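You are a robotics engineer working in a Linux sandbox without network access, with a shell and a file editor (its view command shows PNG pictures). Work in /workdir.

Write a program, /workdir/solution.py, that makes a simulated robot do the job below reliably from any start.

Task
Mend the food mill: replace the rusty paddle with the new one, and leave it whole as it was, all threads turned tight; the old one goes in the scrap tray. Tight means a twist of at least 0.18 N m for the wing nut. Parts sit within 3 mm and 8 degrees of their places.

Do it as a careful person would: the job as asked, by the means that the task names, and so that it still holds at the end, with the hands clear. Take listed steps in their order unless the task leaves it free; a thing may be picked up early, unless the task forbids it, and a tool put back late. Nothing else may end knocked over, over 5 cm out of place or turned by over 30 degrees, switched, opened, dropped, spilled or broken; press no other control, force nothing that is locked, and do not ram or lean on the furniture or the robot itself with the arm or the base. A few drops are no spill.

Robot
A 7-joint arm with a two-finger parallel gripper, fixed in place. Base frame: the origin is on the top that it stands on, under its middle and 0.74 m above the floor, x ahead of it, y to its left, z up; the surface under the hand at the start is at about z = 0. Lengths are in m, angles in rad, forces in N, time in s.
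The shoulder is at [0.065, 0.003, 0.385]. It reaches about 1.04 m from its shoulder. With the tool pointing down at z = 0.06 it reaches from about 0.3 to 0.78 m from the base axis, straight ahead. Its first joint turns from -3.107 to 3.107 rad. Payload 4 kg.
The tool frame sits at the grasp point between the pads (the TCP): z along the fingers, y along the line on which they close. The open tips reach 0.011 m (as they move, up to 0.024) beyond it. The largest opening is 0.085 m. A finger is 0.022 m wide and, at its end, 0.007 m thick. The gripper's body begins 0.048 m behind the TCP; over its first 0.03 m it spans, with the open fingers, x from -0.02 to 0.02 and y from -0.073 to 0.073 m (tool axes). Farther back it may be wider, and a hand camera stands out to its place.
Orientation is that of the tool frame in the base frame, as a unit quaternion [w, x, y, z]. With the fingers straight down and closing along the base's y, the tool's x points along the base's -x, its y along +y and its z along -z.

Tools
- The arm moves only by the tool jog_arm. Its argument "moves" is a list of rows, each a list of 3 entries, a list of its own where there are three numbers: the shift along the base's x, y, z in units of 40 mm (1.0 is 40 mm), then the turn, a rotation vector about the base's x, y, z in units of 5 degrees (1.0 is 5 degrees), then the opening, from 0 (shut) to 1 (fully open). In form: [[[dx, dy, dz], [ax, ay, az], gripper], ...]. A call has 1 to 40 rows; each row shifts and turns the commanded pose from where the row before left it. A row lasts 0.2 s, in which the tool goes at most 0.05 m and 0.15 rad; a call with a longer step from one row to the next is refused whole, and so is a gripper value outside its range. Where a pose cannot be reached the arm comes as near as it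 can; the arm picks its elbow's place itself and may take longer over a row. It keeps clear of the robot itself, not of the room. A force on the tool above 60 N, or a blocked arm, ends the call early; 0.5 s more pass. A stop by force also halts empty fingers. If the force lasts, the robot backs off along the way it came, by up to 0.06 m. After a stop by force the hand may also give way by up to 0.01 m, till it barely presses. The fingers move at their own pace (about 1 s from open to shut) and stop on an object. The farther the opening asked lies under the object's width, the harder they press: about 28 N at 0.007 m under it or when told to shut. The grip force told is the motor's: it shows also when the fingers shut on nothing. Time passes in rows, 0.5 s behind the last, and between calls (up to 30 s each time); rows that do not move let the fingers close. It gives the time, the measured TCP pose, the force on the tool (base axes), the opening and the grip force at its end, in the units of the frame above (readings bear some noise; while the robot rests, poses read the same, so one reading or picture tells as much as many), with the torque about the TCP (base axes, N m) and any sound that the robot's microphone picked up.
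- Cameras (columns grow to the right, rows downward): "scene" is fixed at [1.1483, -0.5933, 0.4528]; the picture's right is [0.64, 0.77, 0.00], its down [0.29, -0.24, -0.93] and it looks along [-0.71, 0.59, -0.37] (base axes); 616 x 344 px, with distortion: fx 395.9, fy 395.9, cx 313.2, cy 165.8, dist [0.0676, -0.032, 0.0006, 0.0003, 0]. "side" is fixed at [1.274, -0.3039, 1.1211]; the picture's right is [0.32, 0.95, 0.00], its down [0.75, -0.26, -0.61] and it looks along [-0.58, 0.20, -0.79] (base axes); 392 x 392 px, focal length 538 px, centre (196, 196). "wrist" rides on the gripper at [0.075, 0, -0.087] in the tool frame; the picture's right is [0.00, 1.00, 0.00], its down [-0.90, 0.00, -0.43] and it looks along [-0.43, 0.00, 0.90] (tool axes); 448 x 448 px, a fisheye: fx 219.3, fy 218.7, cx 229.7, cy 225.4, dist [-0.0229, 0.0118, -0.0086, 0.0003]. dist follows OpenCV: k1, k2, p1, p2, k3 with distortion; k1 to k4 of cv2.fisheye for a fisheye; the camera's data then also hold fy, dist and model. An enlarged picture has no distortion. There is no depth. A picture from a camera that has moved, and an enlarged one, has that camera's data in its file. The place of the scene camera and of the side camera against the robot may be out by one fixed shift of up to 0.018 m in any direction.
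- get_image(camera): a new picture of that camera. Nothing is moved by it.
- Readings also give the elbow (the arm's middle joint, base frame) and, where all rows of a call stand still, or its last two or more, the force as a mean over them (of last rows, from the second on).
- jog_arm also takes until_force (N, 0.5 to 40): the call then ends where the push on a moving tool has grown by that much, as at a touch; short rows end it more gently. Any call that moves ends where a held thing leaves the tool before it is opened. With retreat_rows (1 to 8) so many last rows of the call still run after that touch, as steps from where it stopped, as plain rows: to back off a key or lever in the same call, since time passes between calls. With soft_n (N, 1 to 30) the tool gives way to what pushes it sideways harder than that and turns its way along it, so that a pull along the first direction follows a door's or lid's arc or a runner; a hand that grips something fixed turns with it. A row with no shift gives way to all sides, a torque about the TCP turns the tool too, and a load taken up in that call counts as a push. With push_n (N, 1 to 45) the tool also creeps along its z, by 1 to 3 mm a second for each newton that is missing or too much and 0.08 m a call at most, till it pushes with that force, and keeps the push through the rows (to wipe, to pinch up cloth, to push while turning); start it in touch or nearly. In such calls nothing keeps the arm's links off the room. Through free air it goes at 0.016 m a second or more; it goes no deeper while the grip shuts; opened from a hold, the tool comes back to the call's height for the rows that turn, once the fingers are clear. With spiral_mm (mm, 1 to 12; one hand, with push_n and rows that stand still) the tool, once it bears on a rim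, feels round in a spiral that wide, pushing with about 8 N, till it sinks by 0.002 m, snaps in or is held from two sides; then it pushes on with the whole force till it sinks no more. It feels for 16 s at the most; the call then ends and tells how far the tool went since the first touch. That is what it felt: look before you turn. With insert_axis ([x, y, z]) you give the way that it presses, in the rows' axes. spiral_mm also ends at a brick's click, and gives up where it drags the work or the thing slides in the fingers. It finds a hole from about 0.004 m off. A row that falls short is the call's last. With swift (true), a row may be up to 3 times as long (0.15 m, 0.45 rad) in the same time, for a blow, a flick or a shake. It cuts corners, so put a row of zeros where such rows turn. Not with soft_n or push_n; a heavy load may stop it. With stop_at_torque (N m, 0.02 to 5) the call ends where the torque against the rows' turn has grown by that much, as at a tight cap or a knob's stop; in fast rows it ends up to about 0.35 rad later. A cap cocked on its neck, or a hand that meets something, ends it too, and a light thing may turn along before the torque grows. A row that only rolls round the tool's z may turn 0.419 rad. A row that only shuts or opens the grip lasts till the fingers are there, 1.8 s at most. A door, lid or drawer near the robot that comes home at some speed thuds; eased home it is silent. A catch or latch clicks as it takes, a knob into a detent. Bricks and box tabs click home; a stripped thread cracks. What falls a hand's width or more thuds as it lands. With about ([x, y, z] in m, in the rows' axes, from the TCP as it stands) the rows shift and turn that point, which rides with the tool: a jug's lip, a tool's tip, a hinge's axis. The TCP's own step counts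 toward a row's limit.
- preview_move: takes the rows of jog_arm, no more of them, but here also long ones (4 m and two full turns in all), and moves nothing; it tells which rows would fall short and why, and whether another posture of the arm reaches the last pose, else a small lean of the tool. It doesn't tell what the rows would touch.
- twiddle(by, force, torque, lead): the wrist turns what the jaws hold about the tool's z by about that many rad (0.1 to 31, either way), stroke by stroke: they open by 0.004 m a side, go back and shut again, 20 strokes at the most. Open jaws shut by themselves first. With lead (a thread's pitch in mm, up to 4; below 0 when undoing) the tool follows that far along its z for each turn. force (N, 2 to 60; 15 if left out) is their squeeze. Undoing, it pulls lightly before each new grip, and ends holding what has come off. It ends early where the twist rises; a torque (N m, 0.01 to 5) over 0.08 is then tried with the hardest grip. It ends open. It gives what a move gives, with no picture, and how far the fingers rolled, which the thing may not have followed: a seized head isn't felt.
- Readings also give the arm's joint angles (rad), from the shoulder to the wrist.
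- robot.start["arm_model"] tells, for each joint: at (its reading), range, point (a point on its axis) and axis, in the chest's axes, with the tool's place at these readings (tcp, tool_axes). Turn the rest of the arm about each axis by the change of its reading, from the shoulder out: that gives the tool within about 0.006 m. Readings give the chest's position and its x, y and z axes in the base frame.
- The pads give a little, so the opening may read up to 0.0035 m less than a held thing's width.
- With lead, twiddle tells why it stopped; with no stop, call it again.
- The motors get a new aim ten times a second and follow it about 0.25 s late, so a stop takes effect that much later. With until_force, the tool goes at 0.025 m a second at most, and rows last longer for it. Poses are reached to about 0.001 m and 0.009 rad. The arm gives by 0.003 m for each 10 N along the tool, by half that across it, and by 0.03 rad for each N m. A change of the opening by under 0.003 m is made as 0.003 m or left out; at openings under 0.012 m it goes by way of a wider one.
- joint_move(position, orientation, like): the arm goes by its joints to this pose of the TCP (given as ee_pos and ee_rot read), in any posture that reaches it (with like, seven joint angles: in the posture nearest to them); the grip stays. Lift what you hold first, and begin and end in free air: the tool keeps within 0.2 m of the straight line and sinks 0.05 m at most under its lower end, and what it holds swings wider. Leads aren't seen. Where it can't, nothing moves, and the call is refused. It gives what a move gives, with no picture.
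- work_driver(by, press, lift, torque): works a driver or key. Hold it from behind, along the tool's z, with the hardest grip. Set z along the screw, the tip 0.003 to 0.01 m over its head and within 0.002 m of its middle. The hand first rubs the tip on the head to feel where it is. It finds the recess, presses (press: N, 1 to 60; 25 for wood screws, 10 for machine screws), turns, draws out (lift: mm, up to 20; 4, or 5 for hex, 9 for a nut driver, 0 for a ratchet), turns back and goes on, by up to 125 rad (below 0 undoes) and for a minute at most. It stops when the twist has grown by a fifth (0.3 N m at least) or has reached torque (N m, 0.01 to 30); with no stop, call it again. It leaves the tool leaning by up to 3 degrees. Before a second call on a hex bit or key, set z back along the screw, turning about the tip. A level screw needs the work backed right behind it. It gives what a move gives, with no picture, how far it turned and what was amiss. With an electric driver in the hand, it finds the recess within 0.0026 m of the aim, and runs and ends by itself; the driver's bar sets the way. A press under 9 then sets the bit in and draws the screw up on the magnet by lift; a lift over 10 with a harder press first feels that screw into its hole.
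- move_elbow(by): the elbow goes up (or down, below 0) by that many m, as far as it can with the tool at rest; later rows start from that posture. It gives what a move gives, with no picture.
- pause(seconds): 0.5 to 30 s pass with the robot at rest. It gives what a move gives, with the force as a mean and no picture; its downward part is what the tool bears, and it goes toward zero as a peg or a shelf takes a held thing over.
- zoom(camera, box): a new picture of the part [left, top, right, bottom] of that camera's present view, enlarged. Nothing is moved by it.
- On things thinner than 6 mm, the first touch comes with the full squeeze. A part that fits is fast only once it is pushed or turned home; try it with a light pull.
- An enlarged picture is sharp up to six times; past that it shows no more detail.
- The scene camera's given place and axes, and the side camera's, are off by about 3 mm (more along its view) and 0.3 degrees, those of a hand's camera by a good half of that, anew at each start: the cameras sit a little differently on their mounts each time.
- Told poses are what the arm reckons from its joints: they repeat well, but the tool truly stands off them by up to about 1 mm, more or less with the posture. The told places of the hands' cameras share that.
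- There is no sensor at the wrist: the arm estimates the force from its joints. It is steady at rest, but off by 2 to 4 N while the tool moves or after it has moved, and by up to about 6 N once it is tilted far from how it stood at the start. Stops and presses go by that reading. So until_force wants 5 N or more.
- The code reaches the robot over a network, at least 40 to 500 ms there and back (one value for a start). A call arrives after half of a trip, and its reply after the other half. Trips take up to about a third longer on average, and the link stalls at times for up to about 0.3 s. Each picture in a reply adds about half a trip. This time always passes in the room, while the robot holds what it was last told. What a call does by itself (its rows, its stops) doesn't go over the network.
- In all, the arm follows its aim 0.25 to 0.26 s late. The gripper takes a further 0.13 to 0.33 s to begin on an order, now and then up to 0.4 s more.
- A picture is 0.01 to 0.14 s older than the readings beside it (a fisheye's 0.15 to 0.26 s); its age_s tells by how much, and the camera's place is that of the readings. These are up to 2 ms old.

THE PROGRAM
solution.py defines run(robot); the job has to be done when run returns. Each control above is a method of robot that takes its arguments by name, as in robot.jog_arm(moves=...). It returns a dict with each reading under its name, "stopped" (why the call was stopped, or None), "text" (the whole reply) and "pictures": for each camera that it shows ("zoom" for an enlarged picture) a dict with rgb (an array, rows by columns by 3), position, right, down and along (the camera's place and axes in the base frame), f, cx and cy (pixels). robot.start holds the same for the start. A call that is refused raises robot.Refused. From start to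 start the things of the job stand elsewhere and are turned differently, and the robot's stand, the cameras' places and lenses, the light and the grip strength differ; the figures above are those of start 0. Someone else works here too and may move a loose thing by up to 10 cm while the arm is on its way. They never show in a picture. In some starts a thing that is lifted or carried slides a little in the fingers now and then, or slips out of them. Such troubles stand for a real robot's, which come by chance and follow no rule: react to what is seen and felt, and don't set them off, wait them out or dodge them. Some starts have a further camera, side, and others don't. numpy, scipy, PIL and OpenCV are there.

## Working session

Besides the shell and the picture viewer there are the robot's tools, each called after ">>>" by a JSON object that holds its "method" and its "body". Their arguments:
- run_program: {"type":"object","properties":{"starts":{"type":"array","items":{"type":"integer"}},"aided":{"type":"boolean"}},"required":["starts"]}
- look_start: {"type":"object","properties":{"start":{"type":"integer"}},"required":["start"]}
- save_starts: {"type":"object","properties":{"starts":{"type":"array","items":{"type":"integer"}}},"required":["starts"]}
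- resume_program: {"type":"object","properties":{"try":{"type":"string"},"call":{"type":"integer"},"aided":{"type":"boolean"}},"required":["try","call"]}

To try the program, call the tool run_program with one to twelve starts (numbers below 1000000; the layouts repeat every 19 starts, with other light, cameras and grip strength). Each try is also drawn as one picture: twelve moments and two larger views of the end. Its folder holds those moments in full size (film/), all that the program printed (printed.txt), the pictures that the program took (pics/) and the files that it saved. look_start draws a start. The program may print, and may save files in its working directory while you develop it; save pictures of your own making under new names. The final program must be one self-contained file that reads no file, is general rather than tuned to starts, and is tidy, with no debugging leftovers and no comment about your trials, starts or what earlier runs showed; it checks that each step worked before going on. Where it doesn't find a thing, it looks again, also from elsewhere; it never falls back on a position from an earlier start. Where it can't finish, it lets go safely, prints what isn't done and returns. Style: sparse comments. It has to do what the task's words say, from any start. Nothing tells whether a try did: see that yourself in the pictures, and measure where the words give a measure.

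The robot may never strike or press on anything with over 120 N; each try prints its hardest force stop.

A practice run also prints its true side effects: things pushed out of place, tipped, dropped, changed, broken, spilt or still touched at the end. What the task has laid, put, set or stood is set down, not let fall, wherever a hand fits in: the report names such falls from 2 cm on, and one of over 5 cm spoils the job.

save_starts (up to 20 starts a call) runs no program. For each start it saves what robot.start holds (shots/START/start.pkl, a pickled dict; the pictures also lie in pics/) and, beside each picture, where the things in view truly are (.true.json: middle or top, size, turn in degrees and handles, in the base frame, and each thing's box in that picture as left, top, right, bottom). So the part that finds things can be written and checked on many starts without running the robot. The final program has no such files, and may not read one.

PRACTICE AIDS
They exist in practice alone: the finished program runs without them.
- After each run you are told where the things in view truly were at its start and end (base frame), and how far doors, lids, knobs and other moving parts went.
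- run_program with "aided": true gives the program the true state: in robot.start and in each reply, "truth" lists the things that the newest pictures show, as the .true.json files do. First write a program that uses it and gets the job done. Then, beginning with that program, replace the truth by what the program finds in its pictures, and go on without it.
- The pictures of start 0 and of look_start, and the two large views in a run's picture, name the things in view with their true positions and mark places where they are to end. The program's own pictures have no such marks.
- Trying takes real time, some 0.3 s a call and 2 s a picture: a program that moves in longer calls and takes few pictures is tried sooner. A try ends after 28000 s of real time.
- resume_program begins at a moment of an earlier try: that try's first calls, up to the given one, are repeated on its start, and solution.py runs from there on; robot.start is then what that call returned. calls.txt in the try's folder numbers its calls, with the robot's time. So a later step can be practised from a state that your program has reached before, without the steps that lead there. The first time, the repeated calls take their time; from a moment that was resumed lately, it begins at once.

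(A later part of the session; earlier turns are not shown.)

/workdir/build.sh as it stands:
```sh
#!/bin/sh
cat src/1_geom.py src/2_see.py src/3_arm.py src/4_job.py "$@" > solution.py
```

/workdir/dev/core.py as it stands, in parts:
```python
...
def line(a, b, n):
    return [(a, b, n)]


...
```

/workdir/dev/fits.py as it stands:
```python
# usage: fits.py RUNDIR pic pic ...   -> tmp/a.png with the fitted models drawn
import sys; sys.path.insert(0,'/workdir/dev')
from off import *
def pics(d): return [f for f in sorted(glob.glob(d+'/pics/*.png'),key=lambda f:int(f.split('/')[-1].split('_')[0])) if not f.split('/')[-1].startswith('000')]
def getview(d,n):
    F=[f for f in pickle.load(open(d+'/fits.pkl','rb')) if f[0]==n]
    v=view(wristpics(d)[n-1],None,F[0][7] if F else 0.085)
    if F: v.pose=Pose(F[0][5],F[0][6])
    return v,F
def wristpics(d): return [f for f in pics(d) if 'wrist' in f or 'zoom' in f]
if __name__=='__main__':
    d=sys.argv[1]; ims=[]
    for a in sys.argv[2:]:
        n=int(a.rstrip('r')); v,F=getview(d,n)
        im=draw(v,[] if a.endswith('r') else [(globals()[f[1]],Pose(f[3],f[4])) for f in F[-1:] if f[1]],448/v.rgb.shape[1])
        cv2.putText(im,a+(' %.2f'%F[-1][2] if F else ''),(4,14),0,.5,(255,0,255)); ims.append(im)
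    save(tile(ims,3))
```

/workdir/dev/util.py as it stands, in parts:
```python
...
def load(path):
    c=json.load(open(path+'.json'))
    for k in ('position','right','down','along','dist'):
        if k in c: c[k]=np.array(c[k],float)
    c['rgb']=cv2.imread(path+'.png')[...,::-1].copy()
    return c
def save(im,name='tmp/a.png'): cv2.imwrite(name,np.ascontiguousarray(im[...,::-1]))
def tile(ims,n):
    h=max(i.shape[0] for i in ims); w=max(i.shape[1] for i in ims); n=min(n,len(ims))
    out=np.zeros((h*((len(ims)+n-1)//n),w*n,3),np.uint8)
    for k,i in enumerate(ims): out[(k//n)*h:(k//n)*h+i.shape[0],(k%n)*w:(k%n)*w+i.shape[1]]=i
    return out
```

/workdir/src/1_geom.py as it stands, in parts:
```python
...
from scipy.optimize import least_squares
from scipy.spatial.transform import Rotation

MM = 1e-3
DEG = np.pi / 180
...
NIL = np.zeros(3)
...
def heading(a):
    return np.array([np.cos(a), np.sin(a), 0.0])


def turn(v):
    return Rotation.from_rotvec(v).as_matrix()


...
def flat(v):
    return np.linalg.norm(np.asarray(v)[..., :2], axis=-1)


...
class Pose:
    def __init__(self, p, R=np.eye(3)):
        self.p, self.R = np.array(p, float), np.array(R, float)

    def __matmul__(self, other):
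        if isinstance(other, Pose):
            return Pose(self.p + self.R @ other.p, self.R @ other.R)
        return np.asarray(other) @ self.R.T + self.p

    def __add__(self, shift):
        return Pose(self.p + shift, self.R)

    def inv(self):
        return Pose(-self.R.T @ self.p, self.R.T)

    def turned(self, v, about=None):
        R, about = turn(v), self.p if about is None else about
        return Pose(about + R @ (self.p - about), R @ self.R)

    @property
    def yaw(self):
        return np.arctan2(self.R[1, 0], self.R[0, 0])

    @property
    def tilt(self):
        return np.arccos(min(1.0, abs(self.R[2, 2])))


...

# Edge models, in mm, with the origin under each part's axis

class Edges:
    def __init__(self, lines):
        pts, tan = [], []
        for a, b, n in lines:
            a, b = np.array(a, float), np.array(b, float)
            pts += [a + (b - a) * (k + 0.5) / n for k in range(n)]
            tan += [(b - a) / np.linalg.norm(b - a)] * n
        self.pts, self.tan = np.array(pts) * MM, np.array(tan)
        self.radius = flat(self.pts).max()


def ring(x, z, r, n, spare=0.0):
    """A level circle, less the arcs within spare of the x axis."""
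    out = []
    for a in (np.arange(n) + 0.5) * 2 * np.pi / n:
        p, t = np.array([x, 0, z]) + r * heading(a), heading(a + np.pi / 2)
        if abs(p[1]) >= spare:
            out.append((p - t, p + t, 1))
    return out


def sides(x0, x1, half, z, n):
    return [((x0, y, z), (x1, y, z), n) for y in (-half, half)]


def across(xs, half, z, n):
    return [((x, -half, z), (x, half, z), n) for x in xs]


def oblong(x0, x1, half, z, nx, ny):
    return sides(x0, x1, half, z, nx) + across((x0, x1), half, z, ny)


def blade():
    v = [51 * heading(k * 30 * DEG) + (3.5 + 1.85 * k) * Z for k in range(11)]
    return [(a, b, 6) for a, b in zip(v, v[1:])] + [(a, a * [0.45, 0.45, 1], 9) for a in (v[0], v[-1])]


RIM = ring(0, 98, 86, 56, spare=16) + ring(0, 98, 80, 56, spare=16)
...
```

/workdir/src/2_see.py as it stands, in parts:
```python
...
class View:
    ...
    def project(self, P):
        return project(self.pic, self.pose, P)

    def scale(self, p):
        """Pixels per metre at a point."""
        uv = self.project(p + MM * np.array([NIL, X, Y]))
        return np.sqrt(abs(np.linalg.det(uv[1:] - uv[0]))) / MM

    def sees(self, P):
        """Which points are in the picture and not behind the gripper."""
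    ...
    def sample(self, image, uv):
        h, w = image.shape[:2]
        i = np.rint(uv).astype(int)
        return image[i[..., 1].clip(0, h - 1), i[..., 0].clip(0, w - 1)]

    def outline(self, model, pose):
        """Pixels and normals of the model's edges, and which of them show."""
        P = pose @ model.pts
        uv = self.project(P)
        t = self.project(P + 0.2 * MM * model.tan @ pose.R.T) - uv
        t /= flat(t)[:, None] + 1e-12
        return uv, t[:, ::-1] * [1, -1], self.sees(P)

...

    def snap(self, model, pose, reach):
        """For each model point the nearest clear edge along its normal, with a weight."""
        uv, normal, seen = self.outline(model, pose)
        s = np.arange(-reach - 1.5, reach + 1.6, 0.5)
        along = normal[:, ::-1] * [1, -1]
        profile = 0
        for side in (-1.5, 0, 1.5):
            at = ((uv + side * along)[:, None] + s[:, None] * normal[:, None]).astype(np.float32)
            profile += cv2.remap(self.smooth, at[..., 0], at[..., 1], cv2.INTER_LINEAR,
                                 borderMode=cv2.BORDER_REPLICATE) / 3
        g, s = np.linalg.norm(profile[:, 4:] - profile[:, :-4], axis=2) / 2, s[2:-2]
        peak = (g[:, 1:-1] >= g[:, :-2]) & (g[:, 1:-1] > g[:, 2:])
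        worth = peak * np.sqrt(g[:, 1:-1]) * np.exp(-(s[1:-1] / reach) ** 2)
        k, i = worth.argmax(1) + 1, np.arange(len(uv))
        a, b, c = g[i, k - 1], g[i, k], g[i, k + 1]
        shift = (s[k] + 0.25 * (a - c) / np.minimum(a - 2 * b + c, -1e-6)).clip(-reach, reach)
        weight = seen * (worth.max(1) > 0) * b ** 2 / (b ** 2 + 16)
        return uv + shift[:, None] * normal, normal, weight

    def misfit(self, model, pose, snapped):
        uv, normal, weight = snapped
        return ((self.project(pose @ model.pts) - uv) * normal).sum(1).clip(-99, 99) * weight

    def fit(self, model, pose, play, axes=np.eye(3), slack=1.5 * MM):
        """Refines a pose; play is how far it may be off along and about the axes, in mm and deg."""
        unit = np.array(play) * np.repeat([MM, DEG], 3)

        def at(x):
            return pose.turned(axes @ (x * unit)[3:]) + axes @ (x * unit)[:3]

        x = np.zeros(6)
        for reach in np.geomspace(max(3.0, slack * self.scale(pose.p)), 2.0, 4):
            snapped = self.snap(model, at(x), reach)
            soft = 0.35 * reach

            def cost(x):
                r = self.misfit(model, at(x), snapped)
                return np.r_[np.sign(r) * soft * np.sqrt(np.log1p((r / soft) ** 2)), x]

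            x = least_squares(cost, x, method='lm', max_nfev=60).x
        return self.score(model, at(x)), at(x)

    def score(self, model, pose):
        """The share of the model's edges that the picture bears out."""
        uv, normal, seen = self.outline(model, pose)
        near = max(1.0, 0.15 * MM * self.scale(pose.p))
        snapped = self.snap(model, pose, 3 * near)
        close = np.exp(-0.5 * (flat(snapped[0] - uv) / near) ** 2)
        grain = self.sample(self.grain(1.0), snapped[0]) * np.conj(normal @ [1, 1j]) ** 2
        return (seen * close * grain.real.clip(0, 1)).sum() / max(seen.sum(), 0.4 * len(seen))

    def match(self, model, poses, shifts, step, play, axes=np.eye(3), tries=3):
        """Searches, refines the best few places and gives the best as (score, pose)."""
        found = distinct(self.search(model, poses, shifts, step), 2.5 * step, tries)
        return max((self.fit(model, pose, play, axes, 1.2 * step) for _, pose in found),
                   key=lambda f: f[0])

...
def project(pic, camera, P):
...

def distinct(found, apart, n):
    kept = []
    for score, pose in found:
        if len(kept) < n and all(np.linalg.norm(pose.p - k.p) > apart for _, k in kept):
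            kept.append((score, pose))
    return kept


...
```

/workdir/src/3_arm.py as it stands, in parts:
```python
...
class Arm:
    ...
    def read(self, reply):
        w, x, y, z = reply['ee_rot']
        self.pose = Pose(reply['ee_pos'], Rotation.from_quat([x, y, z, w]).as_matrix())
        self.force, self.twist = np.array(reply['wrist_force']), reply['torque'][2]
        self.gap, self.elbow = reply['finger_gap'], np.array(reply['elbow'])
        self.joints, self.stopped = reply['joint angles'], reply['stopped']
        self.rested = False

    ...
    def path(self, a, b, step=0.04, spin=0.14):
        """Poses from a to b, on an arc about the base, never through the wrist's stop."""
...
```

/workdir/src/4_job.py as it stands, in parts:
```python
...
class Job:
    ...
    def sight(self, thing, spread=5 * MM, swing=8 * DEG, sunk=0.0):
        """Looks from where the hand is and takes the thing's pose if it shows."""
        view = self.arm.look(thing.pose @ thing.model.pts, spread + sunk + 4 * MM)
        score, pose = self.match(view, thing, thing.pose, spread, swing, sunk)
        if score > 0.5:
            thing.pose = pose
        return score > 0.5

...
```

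```bash
cd /workdir && mkdir -p old && cp -r src old/src_017 && python - <<'E'
s=open('src/1_geom.py').read()
head=s[:s.index('# Edge models')]
head=head.replace("from scipy.spatial.transform","from scipy.spatial import ConvexHull\nfrom scipy.spatial.transform")
head=head.replace('''    @property
    def tilt(self):
        return np.arccos(min(1.0, abs(self.R[2, 2])))
''','''    @property
    def tilt(self):
        return np.arccos(np.clip(self.R[2, 2], -1, 1))
''')
body='''# Edge models, in mm, with the origin under each part's axis

class Edges:
    """Points on lines (from, to, how many, the two faces that meet there); by default always in sight."""

    def __init__(self, lines):
        pts, tan, faces = [], [], []
        for a, b, n, *meeting in lines:
            a, b = np.array(a, float), np.array(b, float)
            pts += [a + (b - a) * (k + 0.5) / n for k in range(n)]
            tan += [(b - a) / n] * n
            faces += [meeting or [Z, -Z]] * n
        self.pts, self.tan, self.faces = np.array(pts) * MM, np.array(tan) * MM, np.array(faces)
        self.sharp = (self.faces[:, 0] * self.faces[:, 1]).sum(1) < 0.7
        self.offsets = (self.faces * self.pts[:, None]).sum(2)
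        self.radius = flat(self.pts).max()
        self.middle = (self.pts.min(0) + self.pts.max(0)) / 2

    def shown(self, eye):
        """Which points are on an outline or a crease, seen from a place in the part's frame."""
        a, b = (eye @ self.faces[:, k].T > self.offsets[:, k] for k in (0, 1))
        return (a != b) | (a & self.sharp)


def ring(x, z, r, n, spare=0.0, face=None):
    """A level circle, less the arcs within spare of the x axis."""
    out = []
    for a in (np.arange(n) + 0.5) * 2 * np.pi / n:
        p, t = np.array([x, 0, z]) + r * heading(a), np.pi * r / n * heading(a + np.pi / 2)
        if abs(p[1]) >= spare:
            out.append((p - t, p + t, 1))
    return out if face is None else on(face, out)


def on(face, lines):
    return [(*line, face, face + 2 * face) for line in lines]


def sides(x0, x1, half, z, n):
    return [((x0, y, z), (x1, y, z), n) for y in (-half, half)]


def across(xs, half, z, n):
    return [((x, -half, z), (x, half, z), n) for x in xs]


def oblong(x0, x1, half, z, nx, ny):
    return sides(x0, x1, half, z, nx) + across((x0, x1), half, z, ny)


def blade():
    v = [51 * heading(k * 30 * DEG) + (3.5 + 1.85 * k) * Z for k in range(11)]
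    return [(a, b, 6) for a, b in zip(v, v[1:])] + [(a, a * [0.45, 0.45, 1], 9) for a in (v[0], v[-1])]


def lathe(x, profile, n=16):
    return [[x, 0, z] + r * heading(2 * np.pi * k / n) for r, z in profile for k in range(n)]


def slab(outline, half):
    return [(x, y, z) for x, z in outline for y in (-half, half)]


def solid(spacing, *pieces):
    """The edges of convex pieces, less those that lie in or on another piece."""
    hulls, out = [ConvexHull(piece) for piece in pieces], []
    for hull in hulls:
        for i, k in np.ndindex(*hull.neighbors.shape):
            j = hull.neighbors[i, k]
            one, other = hull.equations[[i, j], :3]
            if j > i and one @ other < 0.9999:
                a, b = hull.points[np.delete(hull.simplices[i], k)]
                cuts = np.linspace(a, b, int(np.linalg.norm(b - a) / spacing) + 2)
                out += [(p, q, 1, one, other) for p, q in zip(cuts, cuts[1:])
                        if all((h.equations @ np.r_[(p + q) / 2, 1]).max() > 0.3 for h in hulls if h is not hull)]
    return out


RIM = ring(0, 98, 86, 56, spare=16) + ring(0, 98, 80, 56, spare=16)
SQUARE = oblong(-3.55, 3.55, 3.55, 84, 4, 4)
MILL = Edges(RIM + sides(20, 82, 14, 108, 12) + sides(-82, -20, 14, 108, 12)
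             + across((-112, 112), 14, 108, 6)
             + [e for x in (-98, 98) for e in ring(x, 119, 7.5, 14) + ring(x, 119, 3.3, 8)])
BRIDGE = Edges(oblong(-112, 112, 14, 10, 32, 10) + ring(0, 10, 8.6, 20)
               + ring(98, 10, 3.7, 14) + ring(-98, 10, 3.7, 14))
CRANK = Edges(sides(-11, 42, 11.9, 11, 18) + across((-11.8,), 11, 11, 12)
              + oblong(-5.6, 5.6, 5.6, 11, 8, 8) + ring(57, 48, 8, 20))
NUT = Edges(ring(0, 11, 7.5, 32, spare=2.6) + ring(0, 11, 3.3, 20)
            + oblong(12, 17, 2, 20, 4, 3) + oblong(-17, -12, 2, 20, 4, 3))
PADDLE = Edges(blade() + SQUARE)
SHAFT = Edges(SQUARE + oblong(-5, 5, 5, 81, 4, 4) + ring(0, 68, 8, 24))
TRAY = Edges(sides(-66, 66, 78.5, 22, 20) + across((-78.5, 78.5), 66, 22, 20))

WING = [(6.5, 2), (14, 6), (18, 15), (17, 20), (12, 20), (6.5, 10)]
NUT_BODY = Edges(solid(3, lathe(0, [(9, 0), (7.5, 11)]), slab(WING, 2), slab([(-x, z) for x, z in WING], 2))
                 + ring(0, 11, 3.3, 8, face=Z) + ring(0, 0, 3.3, 8, face=-Z))
CRANK_BODY = Edges(solid(6, slab([(-12, 0), (69, 0), (69, 11), (-12, 11)], 12),
                         lathe(57, [(8, 11), (11, 24), (11, 42), (8, 48)]))
                   + on(Z, oblong(-5.6, 5.6, 5.6, 11, 2, 2)) + on(-Z, oblong(-5.6, 5.6, 5.6, 0, 2, 2)))
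BRIDGE_BODY = Edges(solid(10, slab([(-112, 0), (112, 0), (112, 10), (-112, 10)], 14))
                    + [e for x, r in ((0, 8.6), (98, 3.7), (-98, 3.7))
                       for e in ring(x, 10, r, 6, face=Z) + ring(x, 0, r, 6, face=-Z)])
PADDLE_BODY = Edges(blade() + solid(7, lathe(0, [(14, 0), (14, 24), (8, 30)], 12), lathe(0, [(8, 29), (8, 68)], 12),
                                    slab([(-5, 68), (5, 68), (5, 83), (-5, 83)], 5)))
'''
body=body.replace('''    return [(*line, face, face + 2 * face) for line in lines]''','''    """Lines that show only with their face."""
    return [(*line, face, NIL) for line in lines]''')
open('src/1_geom.py','w').write(head+body)
s=open('src/2_see.py').read()
s=s.replace('''        t = self.project(P + 0.2 * MM * model.tan @ pose.R.T) - uv
        t /= flat(t)[:, None] + 1e-12
        return uv, t[:, ::-1] * [1, -1], self.sees(P)''','''        t = self.project(P + 0.1 * model.tan @ pose.R.T) - uv
        t /= flat(t)[:, None] + 1e-12
        return uv, t[:, ::-1] * [1, -1], self.sees(P) & model.shown(pose.inv() @ self.pose.p)''')
open('src/2_see.py','w').write(s)
E
cat > dev/ov.py <<'E'
import sys; sys.path.insert(0,'/workdir/dev')
from fits import *
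def lines(v,model,pose,scale=1,im=None):
    if im is None: im=cv2.resize(v.rgb.astype(np.uint8),None,fx=scale,fy=scale,interpolation=cv2.INTER_CUBIC)
    sh=model.shown(pose.inv()@v.pose.p)
    a=v.project(pose@(model.pts-.3*model.tan)); b=v.project(pose@(model.pts+.3*model.tan))
    for p,q in zip(a[sh],b[sh]):
        cv2.line(im,tuple(int(x*16) for x in (p+.5)*scale-.5),tuple(int(x*16) for x in (q+.5)*scale-.5),(0,255,0),1,cv2.LINE_AA,4)
    return im
E
python - <<'E'
import sys; sys.path.insert(0,'dev')
from ov import *
for m in (NUT_BODY,CRANK_BODY,BRIDGE_BODY,PADDLE_BODY): print(len(m.pts))
ims=[]
d='runs/017_start8'
for n,m in ((308,CRANK_BODY),(311,CRANK_BODY),(169,PADDLE_BODY),(172,PADDLE_BODY)):
    v,F=getview(d,n); ims.append(lines(v,m,Pose(F[-1][3],F[-1][4]),1.4))
F=[f for f in pickle.load(open(d+'/fits.pkl','rb')) if f[1]=='NUT' and f[3][2]<.01]
for f in F[:2]:
    v,_=getview(d,f[0]); ims.append(lines(v,NUT_BODY,Pose(f[3],f[4]),1.4))
save(tile(ims,3))
E
```

```text
186
292
148
302
```

View /workdir/tmp/a.png

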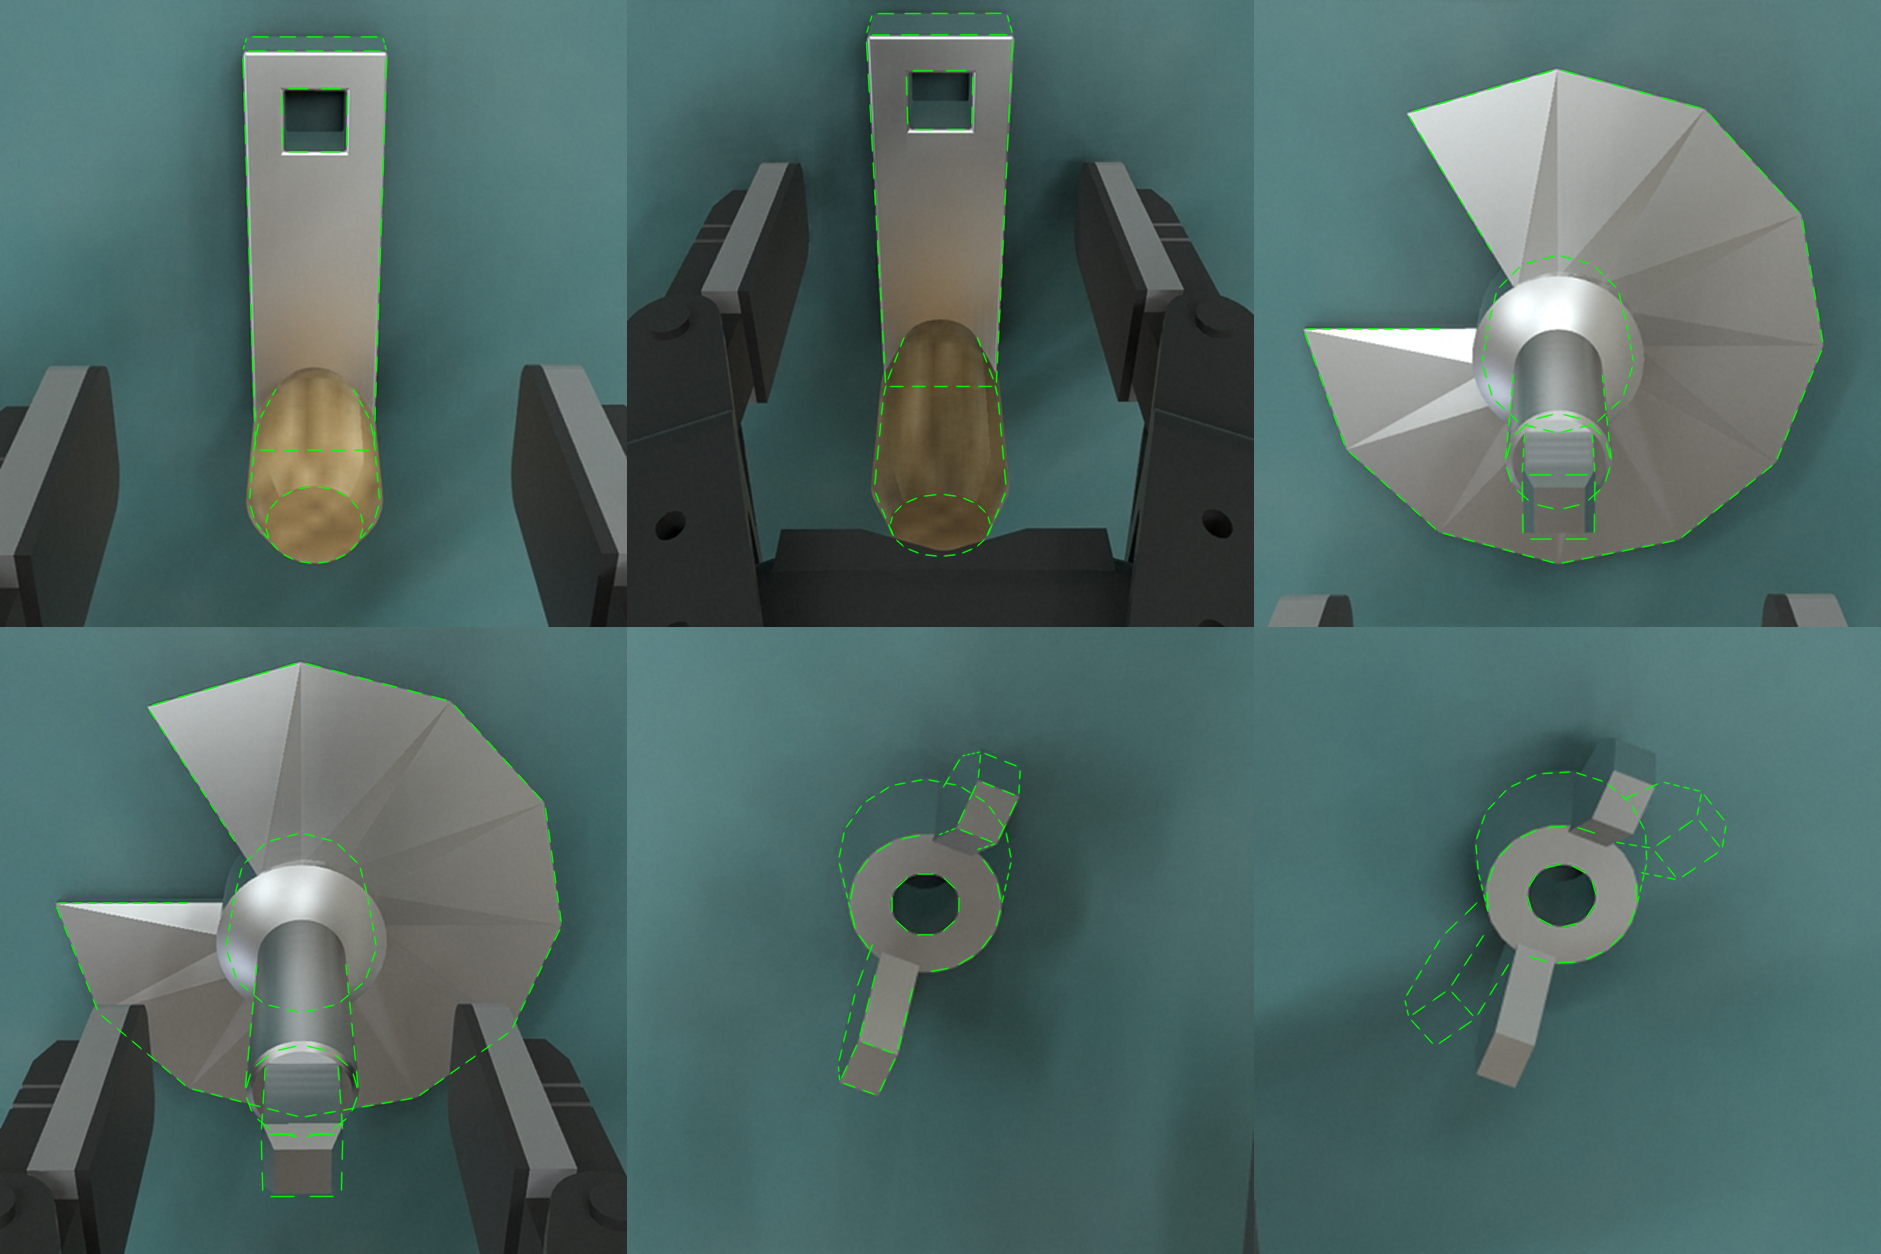

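```bash
cd /workdir && python - <<'E'
s=open('src/1_geom.py').read()
s=s.replace("[(14, 0), (14, 24), (8, 30)]","[(16, 0), (16, 24), (8, 30)]")
s=s.replace("slab([(-5, 68), (5, 68), (5, 83), (-5, 83)], 5)","slab([(-5, 68), (5, 68), (5, 82), (-5, 82)], 5)")
s=s.replace("[(8, 11), (11, 24), (11, 42), (8, 48)]","[(8, 11), (11.4, 23), (11.4, 42), (8, 48)]")
open('src/1_geom.py','w').write(s)
s=open('src/2_see.py').read()
a=s.index('    def fit(self'); b=s.index('    def score(self')
s=s[:a]+s[b:]
s=s.replace("self.fit(model, pose, play, axes, 1.2 * step)","refine([self], model, pose, play, axes, 1.2 * step)")
s=s.replace('''    def snap(self''','''    def support(self, model, P, R, grain):
        """How well the edge directions bear out the model at many poses."""
        shown = model.shown(np.einsum('nji,nj->ni', R, self.pose.p - P))
        which = np.nonzero(shown)[0]
        a, b = (self.project((P[:, None] + pts @ R.transpose(0, 2, 1))[shown])
                for pts in (model.pts, model.pts + 0.1 * model.tan))
        t = (b - a) @ [1, 1j] + 1e-9
        agree = -(self.sample(grain, a) * np.conj(t) ** 2).real / abs(t)
        return np.bincount(which, agree, len(P)) / np.bincount(which, abs(t), len(P))

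    def snap(self''')
s=s.replace('''def distinct(''','''def refine(views, model, pose, play, axes=np.eye(3), slack=1.5 * MM):
    """Gives (score, pose); play is how far the pose may be off along and about the axes, in mm and deg."""
    unit = np.array(play) * np.repeat([MM, DEG], 3)

    def at(x):
        return pose.turned(axes @ (x * unit)[3:]) + axes @ (x * unit)[:3]

    x = np.zeros(6)
    for reach in np.geomspace(max(3.0, slack * views[0].scale(pose.p)), 2.0, 4):
        snapped = [view.snap(model, at(x), reach) for view in views]
        soft = 0.35 * reach

        def cost(x):
            r = np.concatenate([view.misfit(model, at(x), s) for view, s in zip(views, snapped)])
            return np.r_[np.sign(r) * soft * np.sqrt(np.log1p((r / soft) ** 2)), x]

        x = least_squares(cost, x, method='lm', max_nfev=60).x
    return np.mean([view.score(model, at(x)) for view in views]), at(x)


def discover(views, model, p, spread, rng):
    """Finds a part that lies any way up near a point of the table; gives (score, pose), the best first."""
    pts = model.pts - model.middle
    levers = np.sqrt((pts ** 2).sum(1).mean() - (pts ** 2).mean(0))
    corners = pts[ConvexHull(pts).vertices]

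    def rate(P, R, grains):
        P[:, 2] = np.maximum(P[:, 2], -(R[:, 2] @ corners.T).min(1))
        P = P - R @ model.middle
        return np.concatenate([sum(view.support(model, P[i:i + 2000], R[i:i + 2000], grain)
                                   for view, grain in zip(views, grains)) for i in range(0, len(P), 2000)])

    n = 30000
    R = Rotation.from_quat(rng.normal(size=(n, 4))).as_matrix()
    tips = np.c_[rng.uniform(0, 2 * np.pi, n), rng.normal(0, 0.15, n), np.pi / 2 * rng.integers(4, size=n)]
    R[::2] = Rotation.from_euler('ZYX', tips[::2]).as_matrix()
    P = np.c_[p[:2] + rng.normal(0, spread / 2, (n, 2)), np.zeros(n)]
    size = np.clip(model.radius / 8, 2.5 * MM, 6 * MM)
    for blur, climbers, tries in ((size, 300, 8), (size / 2, 60, 24), (size / 5, 12, 60)):
        grains = [view.grain(max(0.8, 0.6 * blur * view.scale(p))) for view in views]
        worth = rate(P, R, grains)
        keep = np.argsort(-worth)[:climbers]
        P, R, worth = P[keep], R[keep], worth[keep]
        for stride in np.geomspace(1.2 * blur, 0.3 * blur, 10):
            P2 = np.repeat(P, tries, 0) + rng.normal(0, stride, (climbers * tries, 3))
            R2 = np.repeat(R, tries, 0) @ turn(rng.normal(0, stride, P2.shape) / levers)
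            worth2 = rate(P2, R2, grains)
            best = worth2.reshape(climbers, tries).argmax(1) + tries * np.arange(climbers)
            up = worth2[best] > worth
            P[up], R[up], worth[up] = P2[best[up]], R2[best[up]], worth2[best[up]]
    found = [refine(views, model, Pose(P[i] - R[i] @ model.middle, R[i]), (3, 3, 3, 5, 5, 5))
             for i in np.argsort(-worth)[:4]]
    return sorted(found, key=lambda f: -f[0])


def distinct(''')
open('src/2_see.py','w').write(s)
E
python - <<'E'
import sys,time; sys.path.insert(0,'dev')
from ov import *
np.set_printoptions(suppress=True,precision=3)
ims=[]
rng=np.random.default_rng(0)
for d,ns,m,p in (('runs/017_start1',(283,295),NUT_BODY,(.435,.115)),('runs/017_start4',(169,),NUT_BODY,(.41,-.21)),('runs/017_start7',(177,183),BRIDGE_BODY,(.54,.05)),('runs/017_start7',(177,183),PADDLE_BODY,(.54,.08)),('runs/017_start8',(308,311),CRANK_BODY,(.4,.03))):
    vs=[getview(d,n)[0] for n in ns]
    for k in range(3):
        t=time.time(); F=discover(vs,m,np.r_[p,0],0.04,rng)
        print(d,f'{time.time()-t:.1f}s',[round(f[0],2) for f in F],F[0][1].p*1000,round(F[0][1].tilt/DEG),round(F[0][1].yaw/DEG))
    ims.append(lines(vs[0],m,F[0][1],1.2))
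save(tile(ims,3))
E
```

```text
runs/017_start1 4.0s [np.float64(0.45), np.float64(0.45), np.float64(0.45), np.float64(0.45)] [433.968 117.964   9.727] 97 45
runs/017_start1 3.8s [np.float64(0.45), np.float64(0.45), np.float64(0.45), np.float64(0.45)] [433.957 117.955   9.717] 97 45
runs/017_start1 3.3s [np.float64(0.45), np.float64(0.45), np.float64(0.45), np.float64(0.45)] [433.969 117.958   9.785] 97 45
runs/017_start4 2.1s [np.float64(0.54), np.float64(0.5), np.float64(0.49), np.float64(0.49)] [ 395.218 -214.55     7.509] 92 -121
runs/017_start4 1.8s [np.float64(0.5), np.float64(0.5), np.float64(0.5), np.float64(0.5)] [ 394.324 -214.686    9.992] 98 -119
runs/017_start4 1.9s [np.float64(0.5), np.float64(0.5), np.float64(0.49), np.float64(0.49)] [ 394.351 -214.714    9.204] 98 61
runs/017_start7 3.5s [np.float64(0.69), np.float64(0.69), np.float64(0.69), np.float64(0.69)] [551.52   33.644  14.403] 163 -7
runs/017_start7 3.3s [np.float64(0.7), np.float64(0.69), np.float64(0.69), np.float64(0.69)] [551.5   33.65  14.37] 163 -7
runs/017_start7 3.5s [np.float64(0.7), np.float64(0.69), np.float64(0.69), np.float64(0.69)] [551.831  36.616   4.815] 17 173
runs/017_start7 5.9s [np.float64(0.48), np.float64(0.42), np.float64(0.28), np.float64(0.27)] [548.952  90.022   6.742] 22 7
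runs/017_start7 5.6s [np.float64(0.51), np.float64(0.51), np.float64(0.43), np.float64(0.42)] [548.806  90.482   7.316] 26 7
runs/017_start7 5.8s [np.float64(0.37), np.float64(0.28), np.float64(0.28), np.float64(0.28)] [548.973  89.315   5.272] 15 -83
runs/017_start8 5.0s [np.float64(0.47), np.float64(0.47), np.float64(0.47), np.float64(0.47)] [422.375  39.016   0.291] 0 180
runs/017_start8 4.6s [np.float64(0.47), np.float64(0.47), np.float64(0.47), np.float64(0.47)] [422.348  39.019   0.245] 0 180
runs/017_start8 4.8s [np.float64(0.47), np.float64(0.47), np.float64(0.47), np.float64(0.47)] [422.403  39.015   0.34 ] 0 180
```

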